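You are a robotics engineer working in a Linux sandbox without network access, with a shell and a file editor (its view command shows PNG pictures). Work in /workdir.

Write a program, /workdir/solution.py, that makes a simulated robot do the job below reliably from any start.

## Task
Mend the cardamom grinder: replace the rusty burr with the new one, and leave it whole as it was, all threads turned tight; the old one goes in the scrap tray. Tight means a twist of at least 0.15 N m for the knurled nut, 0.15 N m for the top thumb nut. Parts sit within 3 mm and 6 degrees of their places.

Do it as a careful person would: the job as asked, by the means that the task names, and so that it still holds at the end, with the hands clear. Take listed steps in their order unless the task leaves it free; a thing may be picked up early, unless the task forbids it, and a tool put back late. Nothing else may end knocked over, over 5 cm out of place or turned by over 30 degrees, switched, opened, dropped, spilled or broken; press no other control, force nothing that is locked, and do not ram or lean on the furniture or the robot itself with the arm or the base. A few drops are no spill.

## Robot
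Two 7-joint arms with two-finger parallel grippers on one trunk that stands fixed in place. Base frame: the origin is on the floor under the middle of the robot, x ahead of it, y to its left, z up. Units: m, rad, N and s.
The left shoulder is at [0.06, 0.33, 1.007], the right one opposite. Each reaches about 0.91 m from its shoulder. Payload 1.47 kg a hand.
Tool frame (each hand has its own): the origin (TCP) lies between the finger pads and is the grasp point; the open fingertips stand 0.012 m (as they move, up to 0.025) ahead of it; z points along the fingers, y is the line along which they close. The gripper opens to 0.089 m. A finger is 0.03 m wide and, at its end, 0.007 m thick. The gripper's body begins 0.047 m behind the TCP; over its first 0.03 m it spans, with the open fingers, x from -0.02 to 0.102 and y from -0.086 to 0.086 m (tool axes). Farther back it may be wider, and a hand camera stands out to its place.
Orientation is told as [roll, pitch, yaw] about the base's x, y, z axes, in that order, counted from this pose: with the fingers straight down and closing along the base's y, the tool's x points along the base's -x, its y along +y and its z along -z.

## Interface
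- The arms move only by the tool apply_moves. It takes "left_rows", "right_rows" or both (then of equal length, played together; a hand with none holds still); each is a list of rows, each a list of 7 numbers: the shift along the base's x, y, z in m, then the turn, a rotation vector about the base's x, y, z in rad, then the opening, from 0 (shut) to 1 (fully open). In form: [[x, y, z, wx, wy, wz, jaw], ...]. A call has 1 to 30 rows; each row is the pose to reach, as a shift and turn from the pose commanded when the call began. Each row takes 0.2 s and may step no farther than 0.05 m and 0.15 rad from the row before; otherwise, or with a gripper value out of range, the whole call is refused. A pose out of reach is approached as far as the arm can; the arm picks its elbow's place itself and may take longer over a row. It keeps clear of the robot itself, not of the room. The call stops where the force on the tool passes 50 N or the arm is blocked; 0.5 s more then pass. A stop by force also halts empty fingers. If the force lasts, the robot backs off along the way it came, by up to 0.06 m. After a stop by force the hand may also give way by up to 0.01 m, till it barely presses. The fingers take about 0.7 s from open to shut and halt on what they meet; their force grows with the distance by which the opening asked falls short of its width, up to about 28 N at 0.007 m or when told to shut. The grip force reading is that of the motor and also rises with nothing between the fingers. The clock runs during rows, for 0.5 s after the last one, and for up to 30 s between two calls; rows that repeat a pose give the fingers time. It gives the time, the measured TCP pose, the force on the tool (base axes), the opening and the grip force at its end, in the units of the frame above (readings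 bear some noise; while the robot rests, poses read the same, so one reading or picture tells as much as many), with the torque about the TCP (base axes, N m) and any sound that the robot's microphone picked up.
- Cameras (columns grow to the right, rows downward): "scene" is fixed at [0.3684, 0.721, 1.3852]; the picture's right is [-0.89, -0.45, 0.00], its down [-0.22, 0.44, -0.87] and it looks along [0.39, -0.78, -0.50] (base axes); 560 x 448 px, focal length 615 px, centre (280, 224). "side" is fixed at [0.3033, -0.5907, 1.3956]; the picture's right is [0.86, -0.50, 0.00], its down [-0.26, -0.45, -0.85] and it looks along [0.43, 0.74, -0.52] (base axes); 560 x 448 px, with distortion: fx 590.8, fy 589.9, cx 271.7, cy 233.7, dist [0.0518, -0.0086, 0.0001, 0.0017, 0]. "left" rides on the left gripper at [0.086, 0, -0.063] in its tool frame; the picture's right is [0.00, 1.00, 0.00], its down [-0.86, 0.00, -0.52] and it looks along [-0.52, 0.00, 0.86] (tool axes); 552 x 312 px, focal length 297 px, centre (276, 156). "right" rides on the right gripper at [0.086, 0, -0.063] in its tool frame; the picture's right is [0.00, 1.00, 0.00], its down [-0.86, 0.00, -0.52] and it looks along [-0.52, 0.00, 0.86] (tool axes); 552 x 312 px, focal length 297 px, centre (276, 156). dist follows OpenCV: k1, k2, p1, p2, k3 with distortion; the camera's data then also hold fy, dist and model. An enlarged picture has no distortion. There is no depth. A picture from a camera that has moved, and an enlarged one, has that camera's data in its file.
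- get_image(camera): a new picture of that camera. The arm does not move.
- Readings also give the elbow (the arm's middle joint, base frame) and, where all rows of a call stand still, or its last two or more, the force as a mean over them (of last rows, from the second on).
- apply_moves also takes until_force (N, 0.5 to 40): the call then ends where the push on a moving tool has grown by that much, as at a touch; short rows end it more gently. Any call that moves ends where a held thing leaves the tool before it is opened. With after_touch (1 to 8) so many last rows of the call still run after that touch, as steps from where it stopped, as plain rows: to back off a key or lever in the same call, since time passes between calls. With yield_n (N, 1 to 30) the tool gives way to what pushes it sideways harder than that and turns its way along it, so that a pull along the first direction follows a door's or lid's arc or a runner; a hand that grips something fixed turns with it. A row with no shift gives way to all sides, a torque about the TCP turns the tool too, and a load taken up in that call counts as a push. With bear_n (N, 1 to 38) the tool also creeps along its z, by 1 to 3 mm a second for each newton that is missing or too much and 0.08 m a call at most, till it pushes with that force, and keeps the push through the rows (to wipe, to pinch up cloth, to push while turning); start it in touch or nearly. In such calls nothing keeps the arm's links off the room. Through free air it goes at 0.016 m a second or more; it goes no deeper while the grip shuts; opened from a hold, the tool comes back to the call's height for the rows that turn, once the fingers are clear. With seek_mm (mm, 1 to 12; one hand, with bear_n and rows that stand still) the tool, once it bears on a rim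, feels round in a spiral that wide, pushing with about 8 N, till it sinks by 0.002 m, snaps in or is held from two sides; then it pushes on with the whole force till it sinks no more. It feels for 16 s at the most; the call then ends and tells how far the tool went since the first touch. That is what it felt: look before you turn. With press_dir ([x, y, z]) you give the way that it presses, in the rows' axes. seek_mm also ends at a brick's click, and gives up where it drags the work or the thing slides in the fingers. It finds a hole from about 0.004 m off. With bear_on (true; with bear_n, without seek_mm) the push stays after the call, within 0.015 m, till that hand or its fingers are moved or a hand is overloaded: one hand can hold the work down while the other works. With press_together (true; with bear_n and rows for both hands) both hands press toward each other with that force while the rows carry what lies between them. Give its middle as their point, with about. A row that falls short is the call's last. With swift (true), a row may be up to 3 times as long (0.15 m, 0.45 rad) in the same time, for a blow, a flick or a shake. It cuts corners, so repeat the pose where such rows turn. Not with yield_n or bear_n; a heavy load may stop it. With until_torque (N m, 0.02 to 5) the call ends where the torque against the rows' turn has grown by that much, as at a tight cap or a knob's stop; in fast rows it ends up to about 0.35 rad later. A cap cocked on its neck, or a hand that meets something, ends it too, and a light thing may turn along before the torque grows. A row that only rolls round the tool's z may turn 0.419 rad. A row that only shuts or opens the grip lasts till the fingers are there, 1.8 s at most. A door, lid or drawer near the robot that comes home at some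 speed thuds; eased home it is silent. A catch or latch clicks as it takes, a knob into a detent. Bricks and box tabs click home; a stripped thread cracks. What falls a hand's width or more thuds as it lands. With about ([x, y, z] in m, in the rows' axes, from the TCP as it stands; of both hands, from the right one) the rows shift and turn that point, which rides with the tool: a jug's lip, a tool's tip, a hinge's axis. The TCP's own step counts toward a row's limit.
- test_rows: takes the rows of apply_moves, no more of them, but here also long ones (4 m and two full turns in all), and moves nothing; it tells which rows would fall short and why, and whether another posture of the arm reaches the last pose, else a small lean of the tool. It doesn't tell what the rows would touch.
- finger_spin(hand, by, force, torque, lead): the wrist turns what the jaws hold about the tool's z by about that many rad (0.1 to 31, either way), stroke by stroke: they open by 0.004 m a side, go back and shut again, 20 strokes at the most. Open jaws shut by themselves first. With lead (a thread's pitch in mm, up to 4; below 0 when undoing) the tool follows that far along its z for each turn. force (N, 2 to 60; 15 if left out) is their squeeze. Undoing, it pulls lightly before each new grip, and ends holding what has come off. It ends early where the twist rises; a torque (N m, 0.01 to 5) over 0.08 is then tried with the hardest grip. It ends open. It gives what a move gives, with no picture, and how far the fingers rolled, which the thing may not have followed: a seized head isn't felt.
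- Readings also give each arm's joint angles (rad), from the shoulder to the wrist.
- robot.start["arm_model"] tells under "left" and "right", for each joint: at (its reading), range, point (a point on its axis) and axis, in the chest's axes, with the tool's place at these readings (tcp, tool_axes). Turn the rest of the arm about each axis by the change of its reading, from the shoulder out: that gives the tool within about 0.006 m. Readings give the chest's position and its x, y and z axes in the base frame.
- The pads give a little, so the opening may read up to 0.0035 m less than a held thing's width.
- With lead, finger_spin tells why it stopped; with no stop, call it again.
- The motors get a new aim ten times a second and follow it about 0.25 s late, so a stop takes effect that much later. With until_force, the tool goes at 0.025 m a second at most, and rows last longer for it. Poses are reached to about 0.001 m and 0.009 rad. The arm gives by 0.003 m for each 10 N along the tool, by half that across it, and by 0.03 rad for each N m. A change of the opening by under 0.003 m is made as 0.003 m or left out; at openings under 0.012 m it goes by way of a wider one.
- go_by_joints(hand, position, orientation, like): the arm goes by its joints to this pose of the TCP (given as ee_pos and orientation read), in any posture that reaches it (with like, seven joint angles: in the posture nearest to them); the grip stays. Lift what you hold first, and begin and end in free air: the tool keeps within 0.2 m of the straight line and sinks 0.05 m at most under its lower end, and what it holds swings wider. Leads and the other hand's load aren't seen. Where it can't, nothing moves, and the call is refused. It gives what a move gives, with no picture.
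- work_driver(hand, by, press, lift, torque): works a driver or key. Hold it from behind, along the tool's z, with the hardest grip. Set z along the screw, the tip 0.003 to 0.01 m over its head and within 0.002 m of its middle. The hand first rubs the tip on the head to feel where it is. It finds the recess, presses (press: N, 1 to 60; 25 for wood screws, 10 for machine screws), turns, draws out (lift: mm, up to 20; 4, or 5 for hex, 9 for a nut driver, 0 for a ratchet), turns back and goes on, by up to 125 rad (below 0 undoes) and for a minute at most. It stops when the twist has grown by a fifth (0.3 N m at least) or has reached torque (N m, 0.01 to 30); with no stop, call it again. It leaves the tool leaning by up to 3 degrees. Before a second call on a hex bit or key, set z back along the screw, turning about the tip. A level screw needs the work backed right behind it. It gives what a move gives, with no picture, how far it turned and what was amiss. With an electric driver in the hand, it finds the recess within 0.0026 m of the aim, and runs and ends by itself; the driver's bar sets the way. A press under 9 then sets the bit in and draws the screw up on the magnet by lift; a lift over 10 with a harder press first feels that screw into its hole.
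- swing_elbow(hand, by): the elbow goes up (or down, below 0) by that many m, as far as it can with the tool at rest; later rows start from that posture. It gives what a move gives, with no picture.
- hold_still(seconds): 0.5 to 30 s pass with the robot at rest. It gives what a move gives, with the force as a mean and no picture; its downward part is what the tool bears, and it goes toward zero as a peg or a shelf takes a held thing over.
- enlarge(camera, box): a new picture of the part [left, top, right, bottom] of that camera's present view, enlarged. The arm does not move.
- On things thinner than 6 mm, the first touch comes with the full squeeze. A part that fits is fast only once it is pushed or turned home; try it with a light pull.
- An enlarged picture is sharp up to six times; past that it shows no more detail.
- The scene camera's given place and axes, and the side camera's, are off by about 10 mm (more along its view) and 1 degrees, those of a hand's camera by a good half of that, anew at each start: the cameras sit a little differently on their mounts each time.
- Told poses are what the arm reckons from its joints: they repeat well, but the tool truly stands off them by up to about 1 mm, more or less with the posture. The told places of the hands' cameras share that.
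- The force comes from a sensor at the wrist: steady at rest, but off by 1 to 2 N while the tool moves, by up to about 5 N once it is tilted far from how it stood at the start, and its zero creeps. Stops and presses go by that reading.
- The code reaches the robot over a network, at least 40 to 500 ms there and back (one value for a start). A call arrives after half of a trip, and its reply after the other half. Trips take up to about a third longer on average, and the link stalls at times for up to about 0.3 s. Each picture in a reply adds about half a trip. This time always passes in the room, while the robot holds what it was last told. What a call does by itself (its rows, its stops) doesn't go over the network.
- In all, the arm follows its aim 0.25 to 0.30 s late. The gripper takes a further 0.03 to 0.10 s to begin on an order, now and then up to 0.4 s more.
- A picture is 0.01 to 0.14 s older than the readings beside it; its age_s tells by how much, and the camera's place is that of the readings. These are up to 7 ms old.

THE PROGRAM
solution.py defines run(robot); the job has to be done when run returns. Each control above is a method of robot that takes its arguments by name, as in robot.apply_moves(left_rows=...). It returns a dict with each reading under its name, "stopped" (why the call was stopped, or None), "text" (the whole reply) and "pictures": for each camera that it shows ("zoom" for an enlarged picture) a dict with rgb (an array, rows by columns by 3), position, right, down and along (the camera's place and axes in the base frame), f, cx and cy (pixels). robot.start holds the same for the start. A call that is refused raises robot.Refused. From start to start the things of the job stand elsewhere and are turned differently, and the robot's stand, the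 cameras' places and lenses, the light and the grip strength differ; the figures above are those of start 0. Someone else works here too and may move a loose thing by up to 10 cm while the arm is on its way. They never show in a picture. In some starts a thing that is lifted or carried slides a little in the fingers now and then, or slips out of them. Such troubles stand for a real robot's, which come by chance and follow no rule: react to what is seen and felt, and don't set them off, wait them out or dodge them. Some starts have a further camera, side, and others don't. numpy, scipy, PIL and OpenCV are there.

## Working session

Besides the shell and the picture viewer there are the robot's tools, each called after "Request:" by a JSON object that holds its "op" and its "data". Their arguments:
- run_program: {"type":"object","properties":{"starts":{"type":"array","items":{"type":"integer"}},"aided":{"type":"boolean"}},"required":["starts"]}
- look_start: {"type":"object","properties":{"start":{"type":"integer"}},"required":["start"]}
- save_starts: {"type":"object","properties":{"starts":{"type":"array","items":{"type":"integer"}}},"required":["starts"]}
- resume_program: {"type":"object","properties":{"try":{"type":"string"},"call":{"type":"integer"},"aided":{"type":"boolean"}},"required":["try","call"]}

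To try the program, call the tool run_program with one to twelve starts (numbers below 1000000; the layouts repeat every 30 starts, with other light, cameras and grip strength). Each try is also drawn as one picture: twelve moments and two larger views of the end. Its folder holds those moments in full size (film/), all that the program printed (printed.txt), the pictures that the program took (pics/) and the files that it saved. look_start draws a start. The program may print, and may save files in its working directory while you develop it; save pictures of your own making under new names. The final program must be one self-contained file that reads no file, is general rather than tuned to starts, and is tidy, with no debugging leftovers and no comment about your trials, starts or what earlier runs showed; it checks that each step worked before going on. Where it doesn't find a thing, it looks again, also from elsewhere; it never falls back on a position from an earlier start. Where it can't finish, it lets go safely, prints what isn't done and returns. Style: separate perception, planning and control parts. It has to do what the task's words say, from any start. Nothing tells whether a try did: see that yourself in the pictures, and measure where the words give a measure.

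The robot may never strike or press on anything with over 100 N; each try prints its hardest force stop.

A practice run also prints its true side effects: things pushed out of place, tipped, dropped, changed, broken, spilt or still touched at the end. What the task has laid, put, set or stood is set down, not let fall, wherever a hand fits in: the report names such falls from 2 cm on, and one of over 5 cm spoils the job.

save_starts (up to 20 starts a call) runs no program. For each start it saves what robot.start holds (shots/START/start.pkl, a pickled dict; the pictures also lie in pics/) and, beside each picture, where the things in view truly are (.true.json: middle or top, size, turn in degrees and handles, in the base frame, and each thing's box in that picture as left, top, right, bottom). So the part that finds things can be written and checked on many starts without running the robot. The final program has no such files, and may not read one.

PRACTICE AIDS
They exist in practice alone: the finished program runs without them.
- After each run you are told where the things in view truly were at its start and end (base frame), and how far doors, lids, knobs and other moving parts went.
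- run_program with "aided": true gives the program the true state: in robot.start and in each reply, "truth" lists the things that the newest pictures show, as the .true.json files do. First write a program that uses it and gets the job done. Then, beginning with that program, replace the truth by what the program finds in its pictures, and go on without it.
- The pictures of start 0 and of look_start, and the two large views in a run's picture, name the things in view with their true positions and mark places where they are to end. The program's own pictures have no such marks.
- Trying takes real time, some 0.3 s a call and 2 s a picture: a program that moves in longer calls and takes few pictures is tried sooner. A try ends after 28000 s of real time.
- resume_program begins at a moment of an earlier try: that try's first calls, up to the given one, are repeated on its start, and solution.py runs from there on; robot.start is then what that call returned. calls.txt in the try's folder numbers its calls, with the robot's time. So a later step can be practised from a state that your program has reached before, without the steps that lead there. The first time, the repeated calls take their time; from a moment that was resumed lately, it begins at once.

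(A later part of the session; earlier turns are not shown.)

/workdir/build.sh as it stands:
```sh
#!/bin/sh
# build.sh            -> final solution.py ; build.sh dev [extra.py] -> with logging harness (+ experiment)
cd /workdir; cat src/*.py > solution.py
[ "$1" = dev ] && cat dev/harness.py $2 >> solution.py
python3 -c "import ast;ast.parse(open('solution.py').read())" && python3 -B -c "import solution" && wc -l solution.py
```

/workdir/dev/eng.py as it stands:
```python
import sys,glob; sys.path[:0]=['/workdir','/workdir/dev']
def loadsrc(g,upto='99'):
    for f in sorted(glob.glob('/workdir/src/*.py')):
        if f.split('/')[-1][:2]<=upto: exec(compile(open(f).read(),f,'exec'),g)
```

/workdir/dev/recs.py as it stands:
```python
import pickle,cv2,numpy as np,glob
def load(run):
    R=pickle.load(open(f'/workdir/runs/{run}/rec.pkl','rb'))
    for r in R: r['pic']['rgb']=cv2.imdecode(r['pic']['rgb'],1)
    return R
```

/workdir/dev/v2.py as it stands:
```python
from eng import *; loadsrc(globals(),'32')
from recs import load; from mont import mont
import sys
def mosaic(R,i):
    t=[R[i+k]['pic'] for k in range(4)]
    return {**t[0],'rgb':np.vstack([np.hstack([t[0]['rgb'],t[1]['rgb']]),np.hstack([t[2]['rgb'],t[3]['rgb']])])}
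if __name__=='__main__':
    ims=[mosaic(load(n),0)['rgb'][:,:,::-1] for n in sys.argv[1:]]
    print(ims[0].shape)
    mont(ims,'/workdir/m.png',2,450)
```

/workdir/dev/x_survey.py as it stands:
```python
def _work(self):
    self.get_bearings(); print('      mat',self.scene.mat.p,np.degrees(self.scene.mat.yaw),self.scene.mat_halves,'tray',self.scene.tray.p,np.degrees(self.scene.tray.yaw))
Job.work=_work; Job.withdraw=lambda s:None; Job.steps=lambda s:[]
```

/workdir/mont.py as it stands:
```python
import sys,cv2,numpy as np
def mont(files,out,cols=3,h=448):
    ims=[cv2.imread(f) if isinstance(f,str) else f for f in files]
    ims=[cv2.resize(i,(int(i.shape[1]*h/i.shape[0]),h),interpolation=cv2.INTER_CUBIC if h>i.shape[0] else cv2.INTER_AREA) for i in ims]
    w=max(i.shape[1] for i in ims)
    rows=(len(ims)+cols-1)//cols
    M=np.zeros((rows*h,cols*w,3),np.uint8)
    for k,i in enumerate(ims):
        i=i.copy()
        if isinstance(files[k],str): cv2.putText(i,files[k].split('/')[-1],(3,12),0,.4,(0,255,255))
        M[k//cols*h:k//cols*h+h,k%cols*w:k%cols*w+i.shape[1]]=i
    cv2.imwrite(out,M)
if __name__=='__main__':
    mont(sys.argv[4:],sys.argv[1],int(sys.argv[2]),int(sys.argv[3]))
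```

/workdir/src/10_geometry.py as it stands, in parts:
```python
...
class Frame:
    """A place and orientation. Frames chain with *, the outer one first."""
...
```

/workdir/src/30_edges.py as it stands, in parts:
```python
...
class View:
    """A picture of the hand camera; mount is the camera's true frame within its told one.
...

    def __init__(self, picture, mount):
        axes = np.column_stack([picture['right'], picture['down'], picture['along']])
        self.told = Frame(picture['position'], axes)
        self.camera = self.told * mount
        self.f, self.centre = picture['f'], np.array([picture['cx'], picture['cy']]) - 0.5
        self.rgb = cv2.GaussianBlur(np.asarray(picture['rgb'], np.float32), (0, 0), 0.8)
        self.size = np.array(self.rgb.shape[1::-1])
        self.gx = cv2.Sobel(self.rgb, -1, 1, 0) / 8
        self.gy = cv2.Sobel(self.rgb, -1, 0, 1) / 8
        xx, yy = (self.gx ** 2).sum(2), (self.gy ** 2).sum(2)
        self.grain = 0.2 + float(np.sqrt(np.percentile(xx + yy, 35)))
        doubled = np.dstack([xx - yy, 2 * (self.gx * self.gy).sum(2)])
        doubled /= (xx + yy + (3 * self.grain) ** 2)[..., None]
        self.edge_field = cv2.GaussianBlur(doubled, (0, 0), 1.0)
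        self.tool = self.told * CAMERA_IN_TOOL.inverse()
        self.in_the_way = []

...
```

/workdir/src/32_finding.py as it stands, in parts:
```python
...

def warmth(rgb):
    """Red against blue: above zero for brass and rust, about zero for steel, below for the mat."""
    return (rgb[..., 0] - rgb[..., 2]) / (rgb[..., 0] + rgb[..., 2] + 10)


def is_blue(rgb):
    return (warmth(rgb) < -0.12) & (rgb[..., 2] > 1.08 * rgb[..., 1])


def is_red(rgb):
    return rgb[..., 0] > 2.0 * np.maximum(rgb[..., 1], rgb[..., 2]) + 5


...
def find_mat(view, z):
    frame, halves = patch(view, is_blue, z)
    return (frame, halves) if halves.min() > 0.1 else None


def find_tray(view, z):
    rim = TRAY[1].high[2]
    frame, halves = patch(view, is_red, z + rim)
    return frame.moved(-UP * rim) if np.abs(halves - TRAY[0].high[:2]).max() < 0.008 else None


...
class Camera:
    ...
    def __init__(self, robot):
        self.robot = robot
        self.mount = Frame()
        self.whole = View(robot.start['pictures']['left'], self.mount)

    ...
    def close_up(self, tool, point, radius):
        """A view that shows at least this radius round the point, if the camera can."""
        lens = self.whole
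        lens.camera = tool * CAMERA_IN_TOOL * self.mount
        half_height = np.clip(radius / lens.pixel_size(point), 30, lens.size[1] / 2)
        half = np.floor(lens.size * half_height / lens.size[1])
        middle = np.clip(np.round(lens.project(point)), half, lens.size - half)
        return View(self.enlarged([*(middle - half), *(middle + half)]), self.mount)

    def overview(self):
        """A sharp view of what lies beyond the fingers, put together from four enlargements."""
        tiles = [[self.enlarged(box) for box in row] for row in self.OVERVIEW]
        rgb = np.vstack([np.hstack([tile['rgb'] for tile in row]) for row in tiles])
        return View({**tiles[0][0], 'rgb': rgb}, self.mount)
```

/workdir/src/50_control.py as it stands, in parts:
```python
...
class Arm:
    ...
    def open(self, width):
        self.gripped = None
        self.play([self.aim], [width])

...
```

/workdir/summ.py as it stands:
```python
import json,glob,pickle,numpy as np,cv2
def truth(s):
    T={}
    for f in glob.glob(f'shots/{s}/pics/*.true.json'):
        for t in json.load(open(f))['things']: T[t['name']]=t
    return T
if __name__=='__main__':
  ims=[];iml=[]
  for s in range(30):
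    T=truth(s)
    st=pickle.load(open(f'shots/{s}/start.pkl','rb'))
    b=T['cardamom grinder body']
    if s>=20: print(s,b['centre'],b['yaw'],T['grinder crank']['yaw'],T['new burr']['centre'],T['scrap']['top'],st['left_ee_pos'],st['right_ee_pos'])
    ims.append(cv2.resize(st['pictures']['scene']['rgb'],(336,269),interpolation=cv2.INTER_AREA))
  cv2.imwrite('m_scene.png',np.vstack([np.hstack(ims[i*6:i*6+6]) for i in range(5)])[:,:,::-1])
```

View /workdir/m.png

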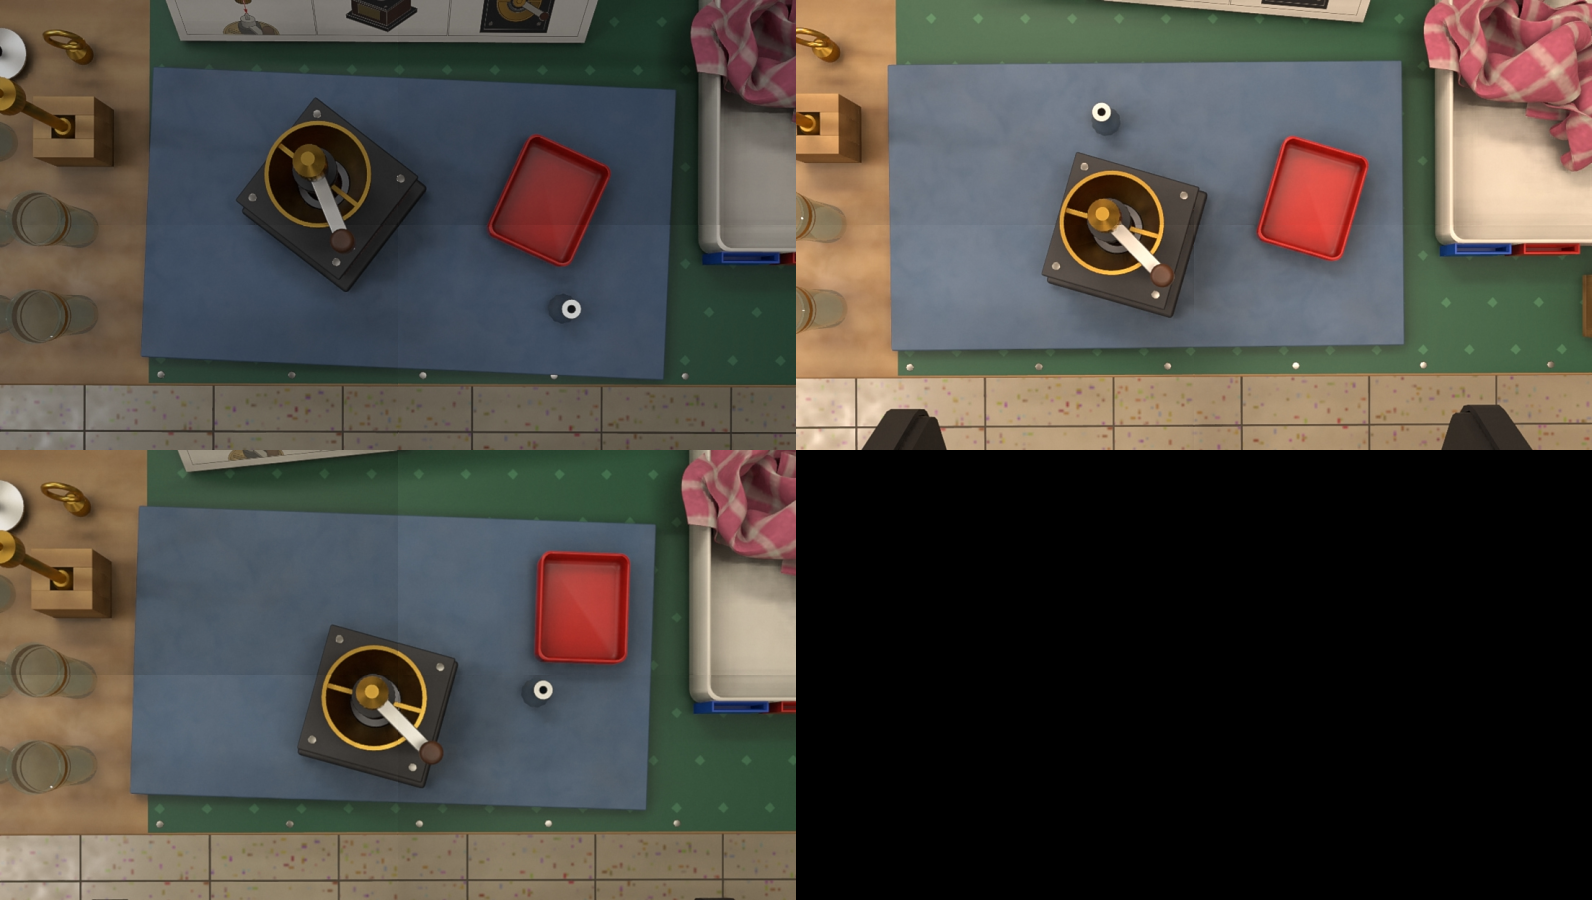

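```bash
cd /workdir && cat > dev/t_col.py <<'EOF'
from eng import *; loadsrc(globals(),'32')
import pickle,os; os.chdir('/workdir')
from summ import truth
from mont import mont
np.set_printoptions(suppress=True,precision=2,linewidth=160)
ims=[]
for s in range(30):
    st=pickle.load(open(f'shots/{s}/start.pkl','rb')); rgb=st['pictures']['left']['rgb'].astype(np.float32)
    m=(rgb[...,2]>1.05*rgb[...,0])&(rgb[...,2]>1.02*rgb[...,1])&(rgb[...,2]>40)
    c=np.median(rgb[m],0) if m.sum()>100 else np.zeros(3)
    print(s,m.sum(),c,c/c[1])
    ims.append(rgb.astype(np.uint8)[:,:,::-1])
mont(ims,'/workdir/m.png',6,160)
EOF
cd dev && python3 t_col.py
```

```text
0 20594 [56. 69. 87.] [0.81 1.   1.26]
1 20312 [ 86. 101. 120.] [0.85 1.   1.19]
2 24953 [ 75.  87. 103.] [0.86 1.   1.18]
3 27036 [ 80.  94. 112.] [0.85 1.   1.19]
4 21054 [107. 116. 133.] [0.92 1.   1.15]
5 29465 [111. 120. 142.] [0.93 1.   1.18]
6 27383 [ 78.  91. 109.] [0.86 1.   1.2 ]
7 25613 [ 78.  92. 110.] [0.85 1.   1.2 ]
8 18311 [ 86.  98. 110.] [0.88 1.   1.12]
9 22141 [ 82.  98. 115.] [0.84 1.   1.17]
10 25170 [ 79.  91. 105.] [0.87 1.   1.15]
11 22473 [ 82.  97. 114.] [0.85 1.   1.18]
12 5906 [ 77.  95. 121.] [0.81 1.   1.27]
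13 24626 [ 83. 100. 117.] [0.83 1.   1.17]
14 24982 [ 97. 115. 135.] [0.84 1.   1.17]
15 23555 [ 89. 104. 122.] [0.86 1.   1.17]
16 24767 [ 88. 108. 132.] [0.81 1.   1.22]
17 21258 [ 97. 114. 135.] [0.85 1.   1.18]
18 19187 [ 93. 109. 128.] [0.85 1.   1.17]
19 23269 [ 96. 110. 131.] [0.87 1.   1.19]
20 23606 [ 80.  90. 105.] [0.89 1.   1.17]
21 21929 [ 80.  93. 111.] [0.86 1.   1.19]
22 25237 [ 90. 106. 122.] [0.85 1.   1.15]
23 25881 [ 75.  90. 107.] [0.83 1.   1.19]
24 22984 [ 77.  89. 108.] [0.87 1.   1.21]
25 24679 [ 97. 116. 139.] [0.84 1.   1.2 ]
26 24487 [ 76.  91. 112.] [0.84 1.   1.23]
27 35244 [ 95. 106. 123.] [0.9  1.   1.16]
28 32693 [ 77.  90. 108.] [0.86 1.   1.2 ]
29 18455 [ 87. 102. 122.] [0.85 1.   1.2 ]
```

View /workdir/m.png

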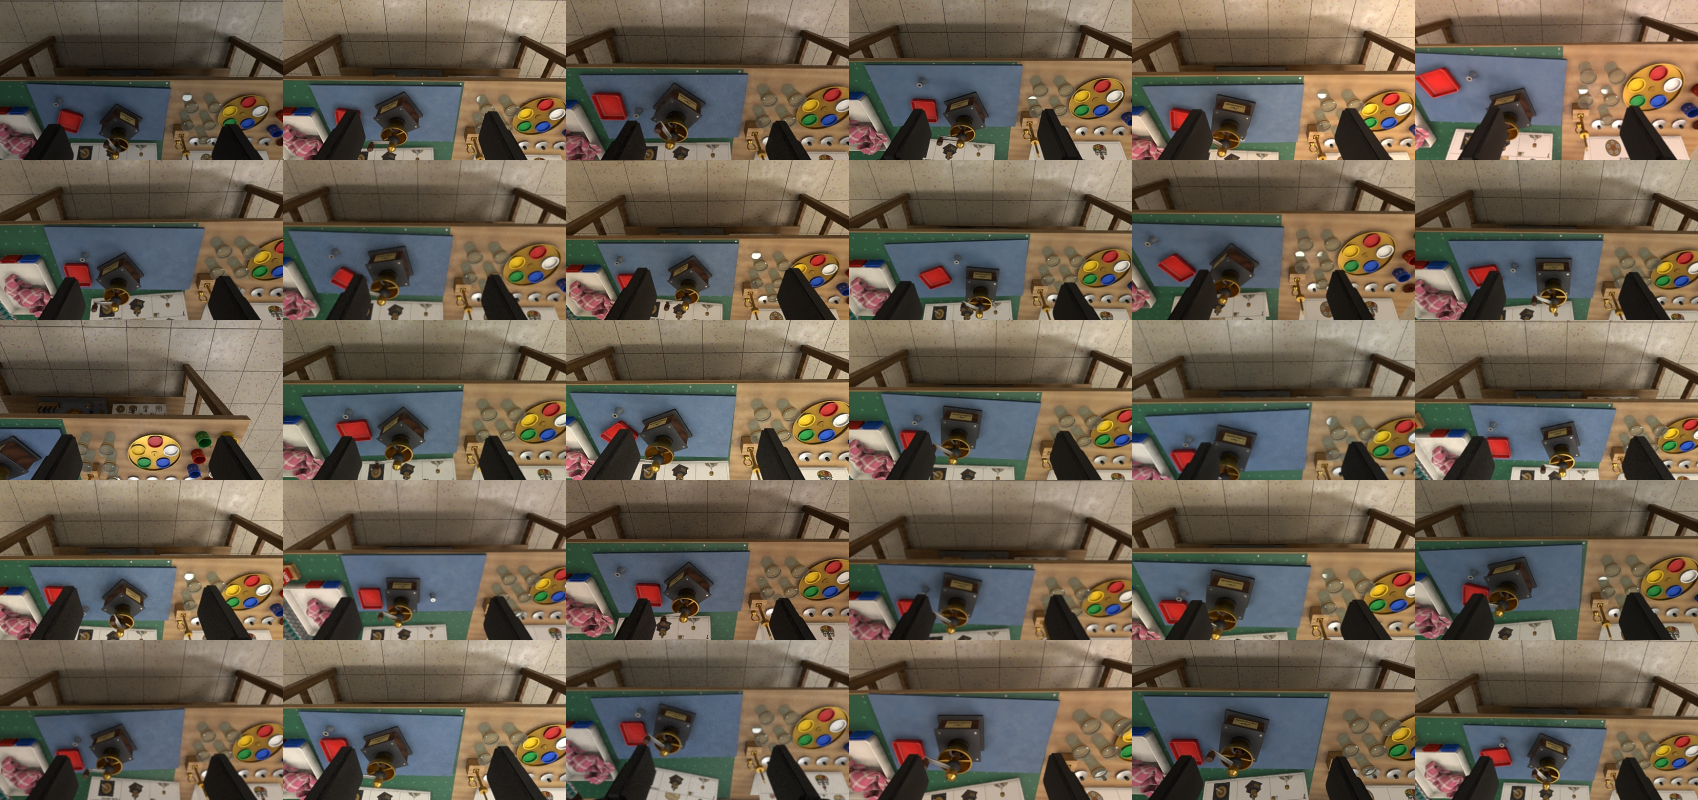

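```bash
cd /workdir && python3 - <<'EOF'
import re
p='src/30_edges.py'; s=open(p).read()
s=s.replace('''    def __init__(self, picture, mount):
        axes''','''    def __init__(self, picture, mount, gains=1.0):
        axes''')
s=s.replace("cv2.GaussianBlur(np.asarray(picture['rgb'], np.float32), (0, 0), 0.8)","cv2.GaussianBlur(np.float32(picture['rgb'] * gains), (0, 0), 0.8)")
open(p,'w').write(s)
p='src/32_finding.py'; s=open(p).read()
s=s.replace('''def warmth(rgb):''','''MAT_COLOUR = np.array([72.0, 95.0, 124.0])


def white_balance(rgb):
    """The gains that give the mat, the large bluish thing in a picture, its own colour."""
    bluish = rgb[rgb[..., 2] > np.maximum(1.05 * rgb[..., :2].max(-1), 30)]
    return MAT_COLOUR / np.median(bluish, 0) if bluish.size > 0.08 * rgb.size else None


def warmth(rgb):''')
s=s.replace('''        self.mount = Frame()
        self.whole''','''        self.mount, self.gains = Frame(), None
        self.whole''')
s=s.replace("*(middle + half)]), self.mount)","*(middle + half)]), self.mount, self.gains)")
s=s.replace('''        return View({**tiles[0][0], 'rgb': rgb}, self.mount)''','''        if self.gains is None:
            self.gains = white_balance(rgb)
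        return View({**tiles[0][0], 'rgb': rgb}, self.mount, 1.0 if self.gains is None else self.gains)''')
open(p,'w').write(s)
EOF
cat > dev/t_col2.py <<'EOF'
from v2 import *
np.set_printoptions(suppress=True,precision=2,linewidth=160)
ims=[]
for n in ('011_start0','011_start4','011_start22'):
    R=load(n); m=mosaic(R,0); g=white_balance(m['rgb']); v=View(m,Frame(),g); print(n,g,v.grain, find_mat(v,.737)[1], find_tray(v,.737))
    w=warmth(v.rgb)
    ims+= [np.clip(v.rgb,0,255).astype(np.uint8)[:,:,::-1], np.dstack([is_blue(v.rgb)*255,(w>.16)*160,is_red(v.rgb)*255]).astype(np.uint8)]
mont(ims,'/workdir/m.png',2,400)
EOF
cd dev && python3 t_col2.py
```

```text
011_start0 [1.22 1.34 1.41] 1.1795655012130737 [0.28 0.15] <v2.Frame object at 0x7fb840d24350>
011_start4 [0.66 0.81 0.95] 0.91087646484375 [0.27 0.15] <v2.Frame object at 0x7fb840cbe2d0>
011_start22 [0.91 1.04 1.19] 1.0860430121421814 [0.27 0.15] <v2.Frame object at 0x7fb85b549b00>
```

View /workdir/m.png

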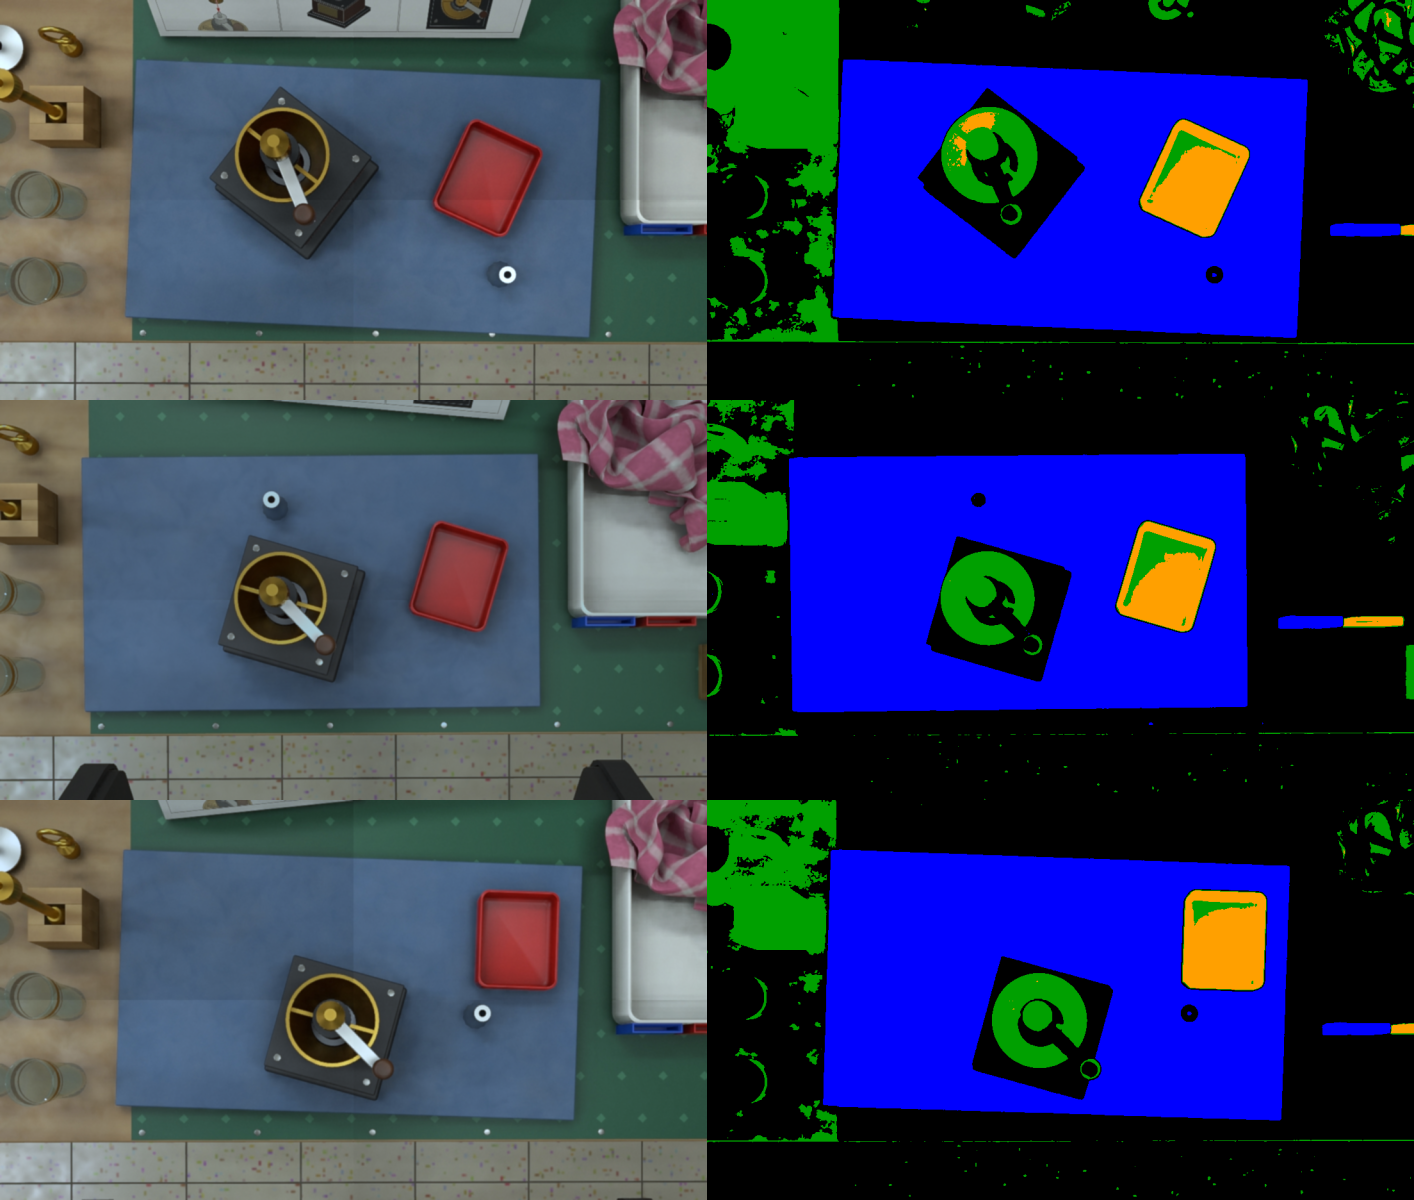

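```bash
cd /workdir && python3 - <<'EOF'
p='src/32_finding.py'; s=open(p).read()
s=s.replace("MAT_COLOUR = np.array([72.0, 95.0, 124.0])","MAT_COLOUR = np.array([74.0, 95.0, 121.0])")
s=s.replace('''    return rgb[..., 0] > 2.0 * np.maximum(rgb[..., 1], rgb[..., 2]) + 5''','''    red, green, blue = np.moveaxis(rgb, -1, 0)
    return (red > 1.4 * np.maximum(green, blue) + 8) & (green < 1.2 * blue + 0.1 * red)''')
open(p,'w').write(s)
EOF
./build.sh dev dev/x_survey.py
```

```text
1737 solution.py
```

Request:
{"op": "run_program", "data": {"starts": [1,2,3,4,5,8,10,16,19,21,26,27], "aided": true}}

```text
start 1: the program ran to its end; ended at 21 s after 14 calls; force stops 0; side effects: none; picture: runs/012_start1/film.png
truly, at the start (base frame, m): cardamom grinder body middle [0.663, 0.095, 0.82], turned -60.0 degrees; new burr middle [0.791, 0.07, 0.752], turned 70.0 degrees; grinding ring middle [0.663, 0.095, 0.816], turned -60.0 degrees; grinder hopper middle [0.663, 0.095, 0.842], turned -60.0 degrees; grinder crank middle [0.663, 0.065, 0.896], turned -90.0 degrees; knurled nut middle [0.663, 0.095, 0.876], turned -60.0 degrees; top thumb nut middle [0.663, 0.095, 0.903], turned -60.0 degrees; rusty burr middle [0.663, 0.095, 0.82], turned -60.0 degrees; scrap top [0.711, -0.111, 0.741], turned -100.0 degrees
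truly, at the end (base frame, m): cardamom grinder body middle [0.663, 0.095, 0.82], turned -60.0 degrees; new burr middle [0.791, 0.07, 0.752], turned 70.0 degrees; grinding ring middle [0.663, 0.095, 0.816], turned -60.0 degrees; grinder hopper middle [0.663, 0.095, 0.842], turned -60.0 degrees; grinder crank middle [0.663, 0.065, 0.896], turned -90.0 degrees; knurled nut middle [0.663, 0.095, 0.876], turned -60.0 degrees; top thumb nut middle [0.663, 0.095, 0.903], turned -60.0 degrees; rusty burr middle [0.663, 0.095, 0.82], turned -60.0 degrees; scrap top [0.711, -0.111, 0.741], turned -100.0 degrees; blue work board middle [0.702, 0.053, 0.731], turned -90.0 degrees; scrap tray middle [0.711, -0.111, 0.748], turned -100.0 degrees; small tea glass middle [0.61, 0.405, 0.764], turned -90.0 degrees; small tea glass middle [0.7, 0.405, 0.764], turned -90.0 degrees; carrier stem middle [0.795, 0.4, 0.82], turned -90.0 degrees; clean tag middle [0.61, -0.458, 0.767], turned 0.0 degrees; dry tag middle [0.61, -0.418, 0.767], turned 0.0 degrees
The grinder is mended.
t =20.4

start 2: the program ran to its end; ended at 18 s after 14 calls; force stops 0; side effects: none; picture: runs/012_start2/film.png
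truly, at the start (base frame, m): cardamom grinder body middle [0.674, 0.117, 0.82], turned -129.0 degrees; new burr middle [0.701, -0.029, 0.752], turned 98.0 degrees; grinding ring middle [0.674, 0.117, 0.816], turned -129.0 degrees; grinder hopper middle [0.674, 0.117, 0.842], turned -129.0 degrees; grinder crank middle [0.646, 0.107, 0.896], turned -159.0 degrees; knurled nut middle [0.674, 0.117, 0.876], turned -129.0 degrees; top thumb nut middle [0.674, 0.117, 0.903], turned -129.0 degrees; rusty burr middle [0.674, 0.117, 0.82], turned -129.0 degrees; scrap top [0.675, -0.12, 0.741], turned -91.0 degrees; small tea glass middle [0.61, 0.405, 0.764], turned -90.0 degrees
truly, at the end (base frame, m): cardamom grinder body middle [0.674, 0.117, 0.82], turned -129.0 degrees; new burr middle [0.701, -0.029, 0.752], turned 98.0 degrees; grinding ring middle [0.674, 0.117, 0.816], turned -129.0 degrees; grinder hopper middle [0.674, 0.117, 0.842], turned -129.0 degrees; grinder crank middle [0.646, 0.107, 0.896], turned -159.0 degrees; knurled nut middle [0.674, 0.117, 0.876], turned -129.0 degrees; top thumb nut middle [0.674, 0.117, 0.903], turned -129.0 degrees; rusty burr middle [0.674, 0.117, 0.82], turned -129.0 degrees; scrap top [0.675, -0.12, 0.741], turned -91.0 degrees; blue work board middle [0.705, 0.08, 0.731], turned -89.0 degrees; scrap tray middle [0.675, -0.12, 0.748], turned -91.0 degrees; small tea glass middle [0.61, 0.405, 0.764], turned -90.0 degrees; small tea glass middle [0.7, 0.405, 0.764], turned -90.0 degrees; carrier stem middle [0.795, 0.4, 0.82], turned -90.0 degrees; grinder leaflet middle [0.99, 0.109, 0.858], turned -89.0 degrees; stem block middle [0.795, 0.4, 0.745], turned -90.0 degrees
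The grinder is mended.
t =18.0

start 3: the program ran to its end; ended at 18 s after 14 calls; force stops 0; side effects: none; picture: runs/012_start3/film.png
truly, at the start (base frame, m): cardamom grinder body middle [0.689, 0.197, 0.82], turned -70.0 degrees; new burr middle [0.557, 0.048, 0.752], turned 41.0 degrees; grinding ring middle [0.689, 0.197, 0.816], turned -70.0 degrees; grinder hopper middle [0.689, 0.197, 0.842], turned -70.0 degrees; grinder crank middle [0.684, 0.167, 0.896], turned -100.0 degrees; knurled nut middle [0.689, 0.197, 0.876], turned -70.0 degrees; top thumb nut middle [0.689, 0.197, 0.903], turned -70.0 degrees; rusty burr middle [0.689, 0.197, 0.82], turned -70.0 degrees; scrap top [0.691, 0.031, 0.741], turned -94.0 degrees; small tea glass middle [0.56, 0.455, 0.764], turned -90.0 degrees
truly, at the end (base frame, m): cardamom grinder body middle [0.689, 0.197, 0.82], turned -70.0 degrees; new burr middle [0.557, 0.048, 0.752], turned 41.0 degrees; grinding ring middle [0.689, 0.197, 0.816], turned -70.0 degrees; grinder hopper middle [0.689, 0.197, 0.842], turned -70.0 degrees; grinder crank middle [0.684, 0.167, 0.896], turned -100.0 degrees; knurled nut middle [0.689, 0.197, 0.876], turned -70.0 degrees; top thumb nut middle [0.689, 0.197, 0.903], turned -70.0 degrees; rusty burr middle [0.689, 0.197, 0.82], turned -70.0 degrees; scrap top [0.691, 0.031, 0.741], turned -94.0 degrees; blue work board middle [0.646, 0.131, 0.731], turned -90.0 degrees; scrap tray middle [0.691, 0.031, 0.748], turned -94.0 degrees; carrier stem middle [0.745, 0.45, 0.82], turned -90.0 degrees; small tea glass middle [0.65, 0.455, 0.764], turned -90.0 degrees; stem block middle [0.745, 0.45, 0.745], turned -90.0 degrees; clean tag middle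 [0.56, -0.408, 0.767], turned 0.0 degrees; small tea glass middle [0.56, 0.455, 0.764], turned -90.0 degrees
The grinder is mended.
t =18.0

start 4: the program ran to its end; ended at 28 s after 14 calls; force stops 0; side effects: none; picture: runs/012_start4/film.png
truly, at the start (base frame, m): cardamom grinder body middle [0.683, 0.136, 0.82], turned -106.0 degrees; new burr middle [0.805, 0.158, 0.752], turned 53.0 degrees; grinding ring middle [0.683, 0.136, 0.816], turned -106.0 degrees; grinder hopper middle [0.683, 0.136, 0.842], turned -106.0 degrees; grinder crank middle [0.661, 0.115, 0.896], turned -136.0 degrees; knurled nut middle [0.683, 0.136, 0.876], turned -106.0 degrees; top thumb nut middle [0.683, 0.136, 0.903], turned -106.0 degrees; rusty burr middle [0.683, 0.136, 0.82], turned -106.0 degrees; scrap top [0.721, -0.054, 0.741], turned -106.0 degrees
truly, at the end (base frame, m): cardamom grinder body middle [0.683, 0.136, 0.82], turned -106.0 degrees; new burr middle [0.805, 0.158, 0.752], turned 53.0 degrees; grinding ring middle [0.683, 0.136, 0.816], turned -106.0 degrees; grinder hopper middle [0.683, 0.136, 0.842], turned -106.0 degrees; grinder crank middle [0.661, 0.115, 0.896], turned -136.0 degrees; knurled nut middle [0.683, 0.136, 0.876], turned -106.0 degrees; top thumb nut middle [0.683, 0.136, 0.903], turned -106.0 degrees; rusty burr middle [0.683, 0.136, 0.82], turned -106.0 degrees; scrap top [0.721, -0.054, 0.741], turned -106.0 degrees; blue work board middle [0.718, 0.116, 0.731], turned -90.0 degrees; scrap tray middle [0.721, -0.054, 0.748], turned -106.0 degrees; clean tag middle [0.61, -0.408, 0.767], turned 0.0 degrees; dry tag middle [0.61, -0.368, 0.767], turned 0.0 degrees; tag block middle [0.61, -0.388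, 0.735], turned -90.0 degrees; carrier stem middle [0.795, 0.45, 0.82], turned -90.0 degrees; small tea glass middle [0.7, 0.455, 0.764], turned -90.0 degrees
The grinder is mended.
t =27.0

start 5: the program ran to its end; ended at 22 s after 14 calls; force stops 0; side effects: none; picture: runs/012_start5/film.png
truly, at the start (base frame, m): cardamom grinder body middle [0.714, 0.099, 0.82], turned -75.0 degrees; new burr middle [0.579, -0.017, 0.752], turned 69.0 degrees; grinding ring middle [0.714, 0.099, 0.816], turned -75.0 degrees; grinder hopper middle [0.714, 0.099, 0.842], turned -75.0 degrees; grinder crank middle [0.706, 0.069, 0.896], turned -105.0 degrees; knurled nut middle [0.714, 0.099, 0.876], turned -75.0 degrees; top thumb nut middle [0.714, 0.099, 0.903], turned -75.0 degrees; rusty burr middle [0.714, 0.099, 0.82], turned -75.0 degrees; scrap top [0.605, -0.137, 0.741], turned -164.0 degrees; small tea glass middle [0.56, 0.355, 0.764], turned -90.0 degrees; small tea glass middle [0.56, 0.44, 0.764], turned -90.0 degrees; small tea glass middle [0.65, 0.355, 0.764], turned -90.0 degrees
truly, at the end (base frame, m): cardamom grinder body middle [0.714, 0.099, 0.82], turned -75.0 degrees; new burr middle [0.579, -0.017, 0.752], turned 69.0 degrees; grinding ring middle [0.714, 0.099, 0.816], turned -75.0 degrees; grinder hopper middle [0.714, 0.099, 0.842], turned -75.0 degrees; grinder crank middle [0.706, 0.069, 0.896], turned -105.0 degrees; knurled nut middle [0.714, 0.099, 0.876], turned -75.0 degrees; top thumb nut middle [0.714, 0.099, 0.903], turned -75.0 degrees; rusty burr middle [0.714, 0.099, 0.82], turned -75.0 degrees; scrap top [0.605, -0.137, 0.741], turned -164.0 degrees; blue work board middle [0.664, 0.017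, 0.731], turned -93.0 degrees; carrier stem middle [0.745, 0.35, 0.82], turned -90.0 degrees; grinder leaflet middle [0.967, 0.024, 0.858], turned -95.0 degrees; small tea glass middle [0.65, 0.355, 0.764], turned -90.0 degrees; stem block middle [0.745, 0.35, 0.745], turned -90.0 degrees; scrap tray middle [0.605, -0.137, 0.748], turned -164.0 degrees; small tea glass middle [0.56, 0.355, 0.764], turned -90.0 degrees
The grinder is mended.
t =21.4

start 8: the program ran to its end; ended at 19 s after 14 calls; force stops 0; side effects: none; picture: runs/012_start8/film.png
truly, at the start (base frame, m): cardamom grinder body middle [0.694, 0.139, 0.82], turned -56.0 degrees; new burr middle [0.622, -0.139, 0.752], turned 96.0 degrees; grinding ring middle [0.694, 0.139, 0.816], turned -56.0 degrees; grinder hopper middle [0.694, 0.139, 0.842], turned -56.0 degrees; grinder crank middle [0.696, 0.109, 0.896], turned -86.0 degrees; knurled nut middle [0.694, 0.139, 0.876], turned -56.0 degrees; top thumb nut middle [0.694, 0.139, 0.903], turned -56.0 degrees; rusty burr middle [0.694, 0.139, 0.82], turned -56.0 degrees; scrap top [0.755, -0.13, 0.741], turned -90.0 degrees; dry tag middle [0.61, -0.418, 0.767], turned 0.0 degrees
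truly, at the end (base frame, m): cardamom grinder body middle [0.694, 0.139, 0.82], turned -56.0 degrees; new burr middle [0.622, -0.139, 0.752], turned 96.0 degrees; grinding ring middle [0.694, 0.139, 0.816], turned -56.0 degrees; grinder hopper middle [0.694, 0.139, 0.842], turned -56.0 degrees; grinder crank middle [0.696, 0.109, 0.896], turned -86.0 degrees; knurled nut middle [0.694, 0.139, 0.876], turned -56.0 degrees; top thumb nut middle [0.694, 0.139, 0.903], turned -56.0 degrees; rusty burr middle [0.694, 0.139, 0.82], turned -56.0 degrees; scrap top [0.755, -0.13, 0.741], turned -90.0 degrees; blue work board middle [0.7, 0.06, 0.731], turned -90.0 degrees; carrier stem middle [0.795, 0.4, 0.82], turned -90.0 degrees; small tea glass middle [0.7, 0.405, 0.764], turned -90.0 degrees; grinder leaflet middle [0.994, 0.066, 0.858], turned -96.0 degrees; scrap tray middle [0.755, -0.13, 0.748], turned -90.0 degrees; small tea glass middle [0.61, 0.405, 0.764], turned -90.0 degrees; clean tag middle [0.61, -0.458, 0.767], turned 0.0 degrees
The grinder is mended.
t =18.9

start 10: the program ran to its end; ended at 19 s after 14 calls; force stops 0; side effects: none; picture: runs/012_start10/film.png
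truly, at the start (base frame, m): cardamom grinder body middle [0.684, 0.108, 0.82], turned -45.0 degrees; new burr middle [0.579, -0.159, 0.752], turned -147.0 degrees; grinding ring middle [0.684, 0.108, 0.816], turned -45.0 degrees; grinder hopper middle [0.684, 0.108, 0.842], turned -45.0 degrees; grinder crank middle [0.692, 0.079, 0.896], turned -75.0 degrees; knurled nut middle [0.684, 0.108, 0.876], turned -45.0 degrees; top thumb nut middle [0.684, 0.108, 0.903], turned -45.0 degrees; rusty burr middle [0.684, 0.108, 0.82], turned -45.0 degrees; scrap top [0.702, -0.11, 0.741], turned -59.0 degrees; small tea glass middle [0.56, 0.355, 0.764], turned -90.0 degrees; small tea glass middle [0.56, 0.44, 0.764], turned -90.0 degrees
truly, at the end (base frame, m): cardamom grinder body middle [0.684, 0.108, 0.82], turned -45.0 degrees; new burr middle [0.579, -0.159, 0.752], turned -147.0 degrees; grinding ring middle [0.684, 0.108, 0.816], turned -45.0 degrees; grinder hopper middle [0.684, 0.108, 0.842], turned -45.0 degrees; grinder crank middle [0.692, 0.079, 0.896], turned -75.0 degrees; knurled nut middle [0.684, 0.108, 0.876], turned -45.0 degrees; top thumb nut middle [0.684, 0.108, 0.903], turned -45.0 degrees; rusty burr middle [0.684, 0.108, 0.82], turned -45.0 degrees; scrap top [0.702, -0.11, 0.741], turned -59.0 degrees; blue work board middle [0.674, 0.018, 0.731], turned -91.0 degrees; carrier stem middle [0.745, 0.35, 0.82], turned -90.0 degrees; small tea glass middle [0.65, 0.355, 0.764], turned -90.0 degrees; scrap tray middle [0.702, -0.11, 0.748], turned -59.0 degrees; stem block middle [0.745, 0.35, 0.745], turned -90.0 degrees; small tea glass middle [0.56, 0.355, 0.764], turned -90.0 degrees; grinder leaflet middle [0.975, 0.021, 0.858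], turned -85.0 degrees
The grinder is mended.
t =18.9

start 16: the program ran to its end; ended at 19 s after 14 calls; force stops 0; side effects: none; picture: runs/012_start16/film.png
truly, at the start (base frame, m): cardamom grinder body middle [0.699, 0.116, 0.82], turned -108.0 degrees; new burr middle [0.68, -0.042, 0.752], turned 28.0 degrees; grinding ring middle [0.699, 0.116, 0.816], turned -108.0 degrees; grinder hopper middle [0.699, 0.116, 0.842], turned -108.0 degrees; grinder crank middle [0.676, 0.096, 0.896], turned -138.0 degrees; knurled nut middle [0.699, 0.116, 0.876], turned -108.0 degrees; top thumb nut middle [0.699, 0.116, 0.903], turned -108.0 degrees; rusty burr middle [0.699, 0.116, 0.82], turned -108.0 degrees; scrap top [0.784, -0.076, 0.741], turned -87.0 degrees; small tea glass middle [0.61, 0.455, 0.764], turned -90.0 degrees
truly, at the end (base frame, m): cardamom grinder body middle [0.699, 0.116, 0.82], turned -108.0 degrees; new burr middle [0.68, -0.042, 0.752], turned 28.0 degrees; grinding ring middle [0.699, 0.116, 0.816], turned -108.0 degrees; grinder hopper middle [0.699, 0.116, 0.842], turned -108.0 degrees; grinder crank middle [0.676, 0.096, 0.896], turned -138.0 degrees; knurled nut middle [0.699, 0.116, 0.876], turned -108.0 degrees; top thumb nut middle [0.699, 0.116, 0.903], turned -108.0 degrees; rusty burr middle [0.699, 0.116, 0.82], turned -108.0 degrees; scrap top [0.784, -0.076, 0.741], turned -87.0 degrees; blue work board middle [0.721, 0.111, 0.731], turned -87.0 degrees; scrap tray middle [0.784, -0.076, 0.748], turned -87.0 degrees; carrier stem middle [0.795, 0.45, 0.82], turned -90.0 degrees; grinder leaflet middle [1.039, 0.053, 0.858], turned -94.0 degrees; small tea glass middle [0.7, 0.455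, 0.764], turned -90.0 degrees; small tea glass middle [0.61, 0.455, 0.764], turned -90.0 degrees; clean tag middle [0.61, -0.408, 0.767], turned 0.0 degrees
The grinder is mended.
t =18.5

start 19: the program ran to its end; ended at 20 s after 14 calls; force stops 0; side effects: none; picture: runs/012_start19/film.png
truly, at the start (base frame, m): cardamom grinder body middle [0.657, 0.162, 0.82], turned -92.0 degrees; new burr middle [0.686, 0.286, 0.752], turned -72.0 degrees; grinding ring middle [0.657, 0.162, 0.816], turned -92.0 degrees; grinder hopper middle [0.657, 0.162, 0.842], turned -92.0 degrees; grinder crank middle [0.641, 0.136, 0.896], turned -122.0 degrees; knurled nut middle [0.657, 0.162, 0.876], turned -92.0 degrees; top thumb nut middle [0.657, 0.162, 0.903], turned -92.0 degrees; rusty burr middle [0.657, 0.162, 0.82], turned -92.0 degrees; scrap top [0.695, 0.021, 0.741], turned -90.0 degrees; dry tag middle [0.56, -0.268, 0.767], turned 0.0 degrees; clean tag middle [0.56, -0.308, 0.767], turned 0.0 degrees
truly, at the end (base frame, m): cardamom grinder body middle [0.657, 0.162, 0.82], turned -92.0 degrees; new burr middle [0.686, 0.286, 0.752], turned -72.0 degrees; grinding ring middle [0.657, 0.162, 0.816], turned -92.0 degrees; grinder hopper middle [0.657, 0.162, 0.842], turned -92.0 degrees; grinder crank middle [0.641, 0.136, 0.896], turned -122.0 degrees; knurled nut middle [0.657, 0.162, 0.876], turned -92.0 degrees; top thumb nut middle [0.657, 0.162, 0.903], turned -92.0 degrees; rusty burr middle [0.657, 0.162, 0.82], turned -92.0 degrees; scrap top [0.695, 0.021, 0.741], turned -90.0 degrees; blue work board middle [0.64, 0.211, 0.731], turned -90.0 degrees; scrap tray middle [0.695, 0.021, 0.748], turned -90.0 degrees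; clean tag middle [0.56, -0.308, 0.767], turned 0.0 degrees; dry tag middle [0.56, -0.268, 0.767], turned 0.0 degrees; grinder leaflet middle [1.003, 0.152, 0.858], turned -87.0 degrees; tag block middle [0.56, -0.288, 0.735], turned -90.0 degrees; carrier stem middle [0.745, 0.55, 0.82], turned -90.0 degrees
The grinder is mended.
t =19.5

start 21: the program ran to its end; ended at 19 s after 14 calls; force stops 0; side effects: none; picture: runs/012_start21/film.png
truly, at the start (base frame, m): cardamom grinder body middle [0.645, 0.072, 0.82], turned -105.0 degrees; new burr middle [0.639, -0.057, 0.752], turned -115.0 degrees; grinding ring middle [0.645, 0.072, 0.816], turned -105.0 degrees; grinder hopper middle [0.645, 0.072, 0.842], turned -105.0 degrees; grinder crank middle [0.623, 0.05, 0.896], turned -135.0 degrees; knurled nut middle [0.645, 0.072, 0.876], turned -105.0 degrees; top thumb nut middle [0.645, 0.072, 0.903], turned -105.0 degrees; rusty burr middle [0.645, 0.072, 0.82], turned -105.0 degrees; scrap top [0.743, -0.129, 0.741], turned -92.0 degrees; dry tag middle [0.61, -0.418, 0.767], turned 0.0 degrees; scrap tray middle [0.743, -0.129, 0.748], turned -92.0 degrees
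truly, at the end (base frame, m): cardamom grinder body middle [0.645, 0.072, 0.82], turned -105.0 degrees; new burr middle [0.639, -0.057, 0.752], turned -115.0 degrees; grinding ring middle [0.645, 0.072, 0.816], turned -105.0 degrees; grinder hopper middle [0.645, 0.072, 0.842], turned -105.0 degrees; grinder crank middle [0.623, 0.05, 0.896], turned -135.0 degrees; knurled nut middle [0.645, 0.072, 0.876], turned -105.0 degrees; top thumb nut middle [0.645, 0.072, 0.903], turned -105.0 degrees; rusty burr middle [0.645, 0.072, 0.82], turned -105.0 degrees; scrap top [0.743, -0.129, 0.741], turned -92.0 degrees; blue work board middle [0.695, 0.063, 0.731], turned -92.0 degrees; scrap tray middle [0.743, -0.129, 0.748], turned -92.0 degrees; clean tag middle [0.61, -0.458, 0.767], turned 0.0 degrees; dry tag middle [0.61, -0.418, 0.767], turned 0.0 degrees; tag block middle [0.61, -0.438, 0.735], turned -90.0 degrees; small tea glass middle [0.61, 0.405, 0.764], turned -90.0 degrees; small tea glass middle [0.7, 0.405, 0.764], turned -90.0 degrees
The grinder is mended.
t =18.5

start 26: the program ran to its end; ended at 20 s after 14 calls; force stops 0; side effects: none; picture: runs/012_start26/film.png
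truly, at the start (base frame, m): cardamom grinder body middle [0.614, 0.129, 0.82], turned -108.0 degrees; new burr middle [0.563, 0.011, 0.752], turned 84.0 degrees; grinding ring middle [0.614, 0.129, 0.816], turned -108.0 degrees; grinder hopper middle [0.614, 0.129, 0.842], turned -108.0 degrees; grinder crank middle [0.591, 0.109, 0.896], turned -138.0 degrees; knurled nut middle [0.614, 0.129, 0.876], turned -108.0 degrees; top thumb nut middle [0.614, 0.129, 0.903], turned -108.0 degrees; rusty burr middle [0.614, 0.129, 0.82], turned -108.0 degrees; scrap top [0.66, -0.031, 0.741], turned -90.0 degrees
truly, at the end (base frame, m): cardamom grinder body middle [0.614, 0.129, 0.82], turned -108.0 degrees; new burr middle [0.563, 0.011, 0.752], turned 84.0 degrees; grinding ring middle [0.614, 0.129, 0.816], turned -108.0 degrees; grinder hopper middle [0.614, 0.129, 0.842], turned -108.0 degrees; grinder crank middle [0.591, 0.109, 0.896], turned -138.0 degrees; knurled nut middle [0.614, 0.129, 0.876], turned -108.0 degrees; top thumb nut middle [0.614, 0.129, 0.903], turned -108.0 degrees; rusty burr middle [0.614, 0.129, 0.82], turned -108.0 degrees; scrap top [0.66, -0.031, 0.741], turned -90.0 degrees; blue work board middle [0.654, 0.114, 0.731], turned -88.0 degrees; scrap tray middle [0.66, -0.031, 0.748], turned -90.0 degrees; carrier stem middle [0.745, 0.45, 0.82], turned -90.0 degrees; small tea glass middle [0.56, 0.455, 0.764], turned -90.0 degrees; small tea glass middle [0.65, 0.455, 0.764], turned -90.0 degrees; clean tag middle [0.56, -0.408, 0.767], turned 0.0 degrees; dry tag middle [0.56, -0.368, 0.767], turned 0.0 degrees
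The grinder is mended.
t =19.8

start 27: the program ran to its end; ended at 23 s after 14 calls; force stops 0; side effects: none; picture: runs/012_start27/film.png
truly, at the start (base frame, m): cardamom grinder body middle [0.617, 0.099, 0.82], turned -90.0 degrees; new burr middle [0.755, 0.089, 0.752], turned 164.0 degrees; grinding ring middle [0.617, 0.099, 0.816], turned -90.0 degrees; grinder hopper middle [0.617, 0.099, 0.842], turned -90.0 degrees; grinder crank middle [0.602, 0.073, 0.896], turned -120.0 degrees; knurled nut middle [0.617, 0.099, 0.876], turned -90.0 degrees; top thumb nut middle [0.617, 0.099, 0.903], turned -90.0 degrees; rusty burr middle [0.617, 0.099, 0.82], turned -90.0 degrees; scrap top [0.693, -0.083, 0.741], turned -93.0 degrees; blue work board middle [0.647, 0.109, 0.731], turned -93.0 degrees; small tea glass middle [0.56, 0.455, 0.764], turned -90.0 degrees
truly, at the end (base frame, m): cardamom grinder body middle [0.617, 0.099, 0.82], turned -90.0 degrees; new burr middle [0.755, 0.089, 0.752], turned 164.0 degrees; grinding ring middle [0.617, 0.099, 0.816], turned -90.0 degrees; grinder hopper middle [0.617, 0.099, 0.842], turned -90.0 degrees; grinder crank middle [0.602, 0.073, 0.896], turned -120.0 degrees; knurled nut middle [0.617, 0.099, 0.876], turned -90.0 degrees; top thumb nut middle [0.617, 0.099, 0.903], turned -90.0 degrees; rusty burr middle [0.617, 0.099, 0.82], turned -90.0 degrees; scrap top [0.693, -0.083, 0.741], turned -93.0 degrees; blue work board middle [0.647, 0.109, 0.731], turned -93.0 degrees; scrap tray middle [0.693, -0.083, 0.748], turned -93.0 degrees; small tea glass middle [0.56, 0.455, 0.764], turned -90.0 degrees; small tea glass middle [0.65, 0.455, 0.764], turned -90.0 degrees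; carrier stem middle [0.745, 0.45, 0.82], turned -90.0 degrees; grinder leaflet middle [0.987, 0.117, 0.858], turned -77.0 degrees; clean tag middle [0.56, -0.408, 0.767], turned 0.0 degrees
The grinder is mended.
t =22.1
```

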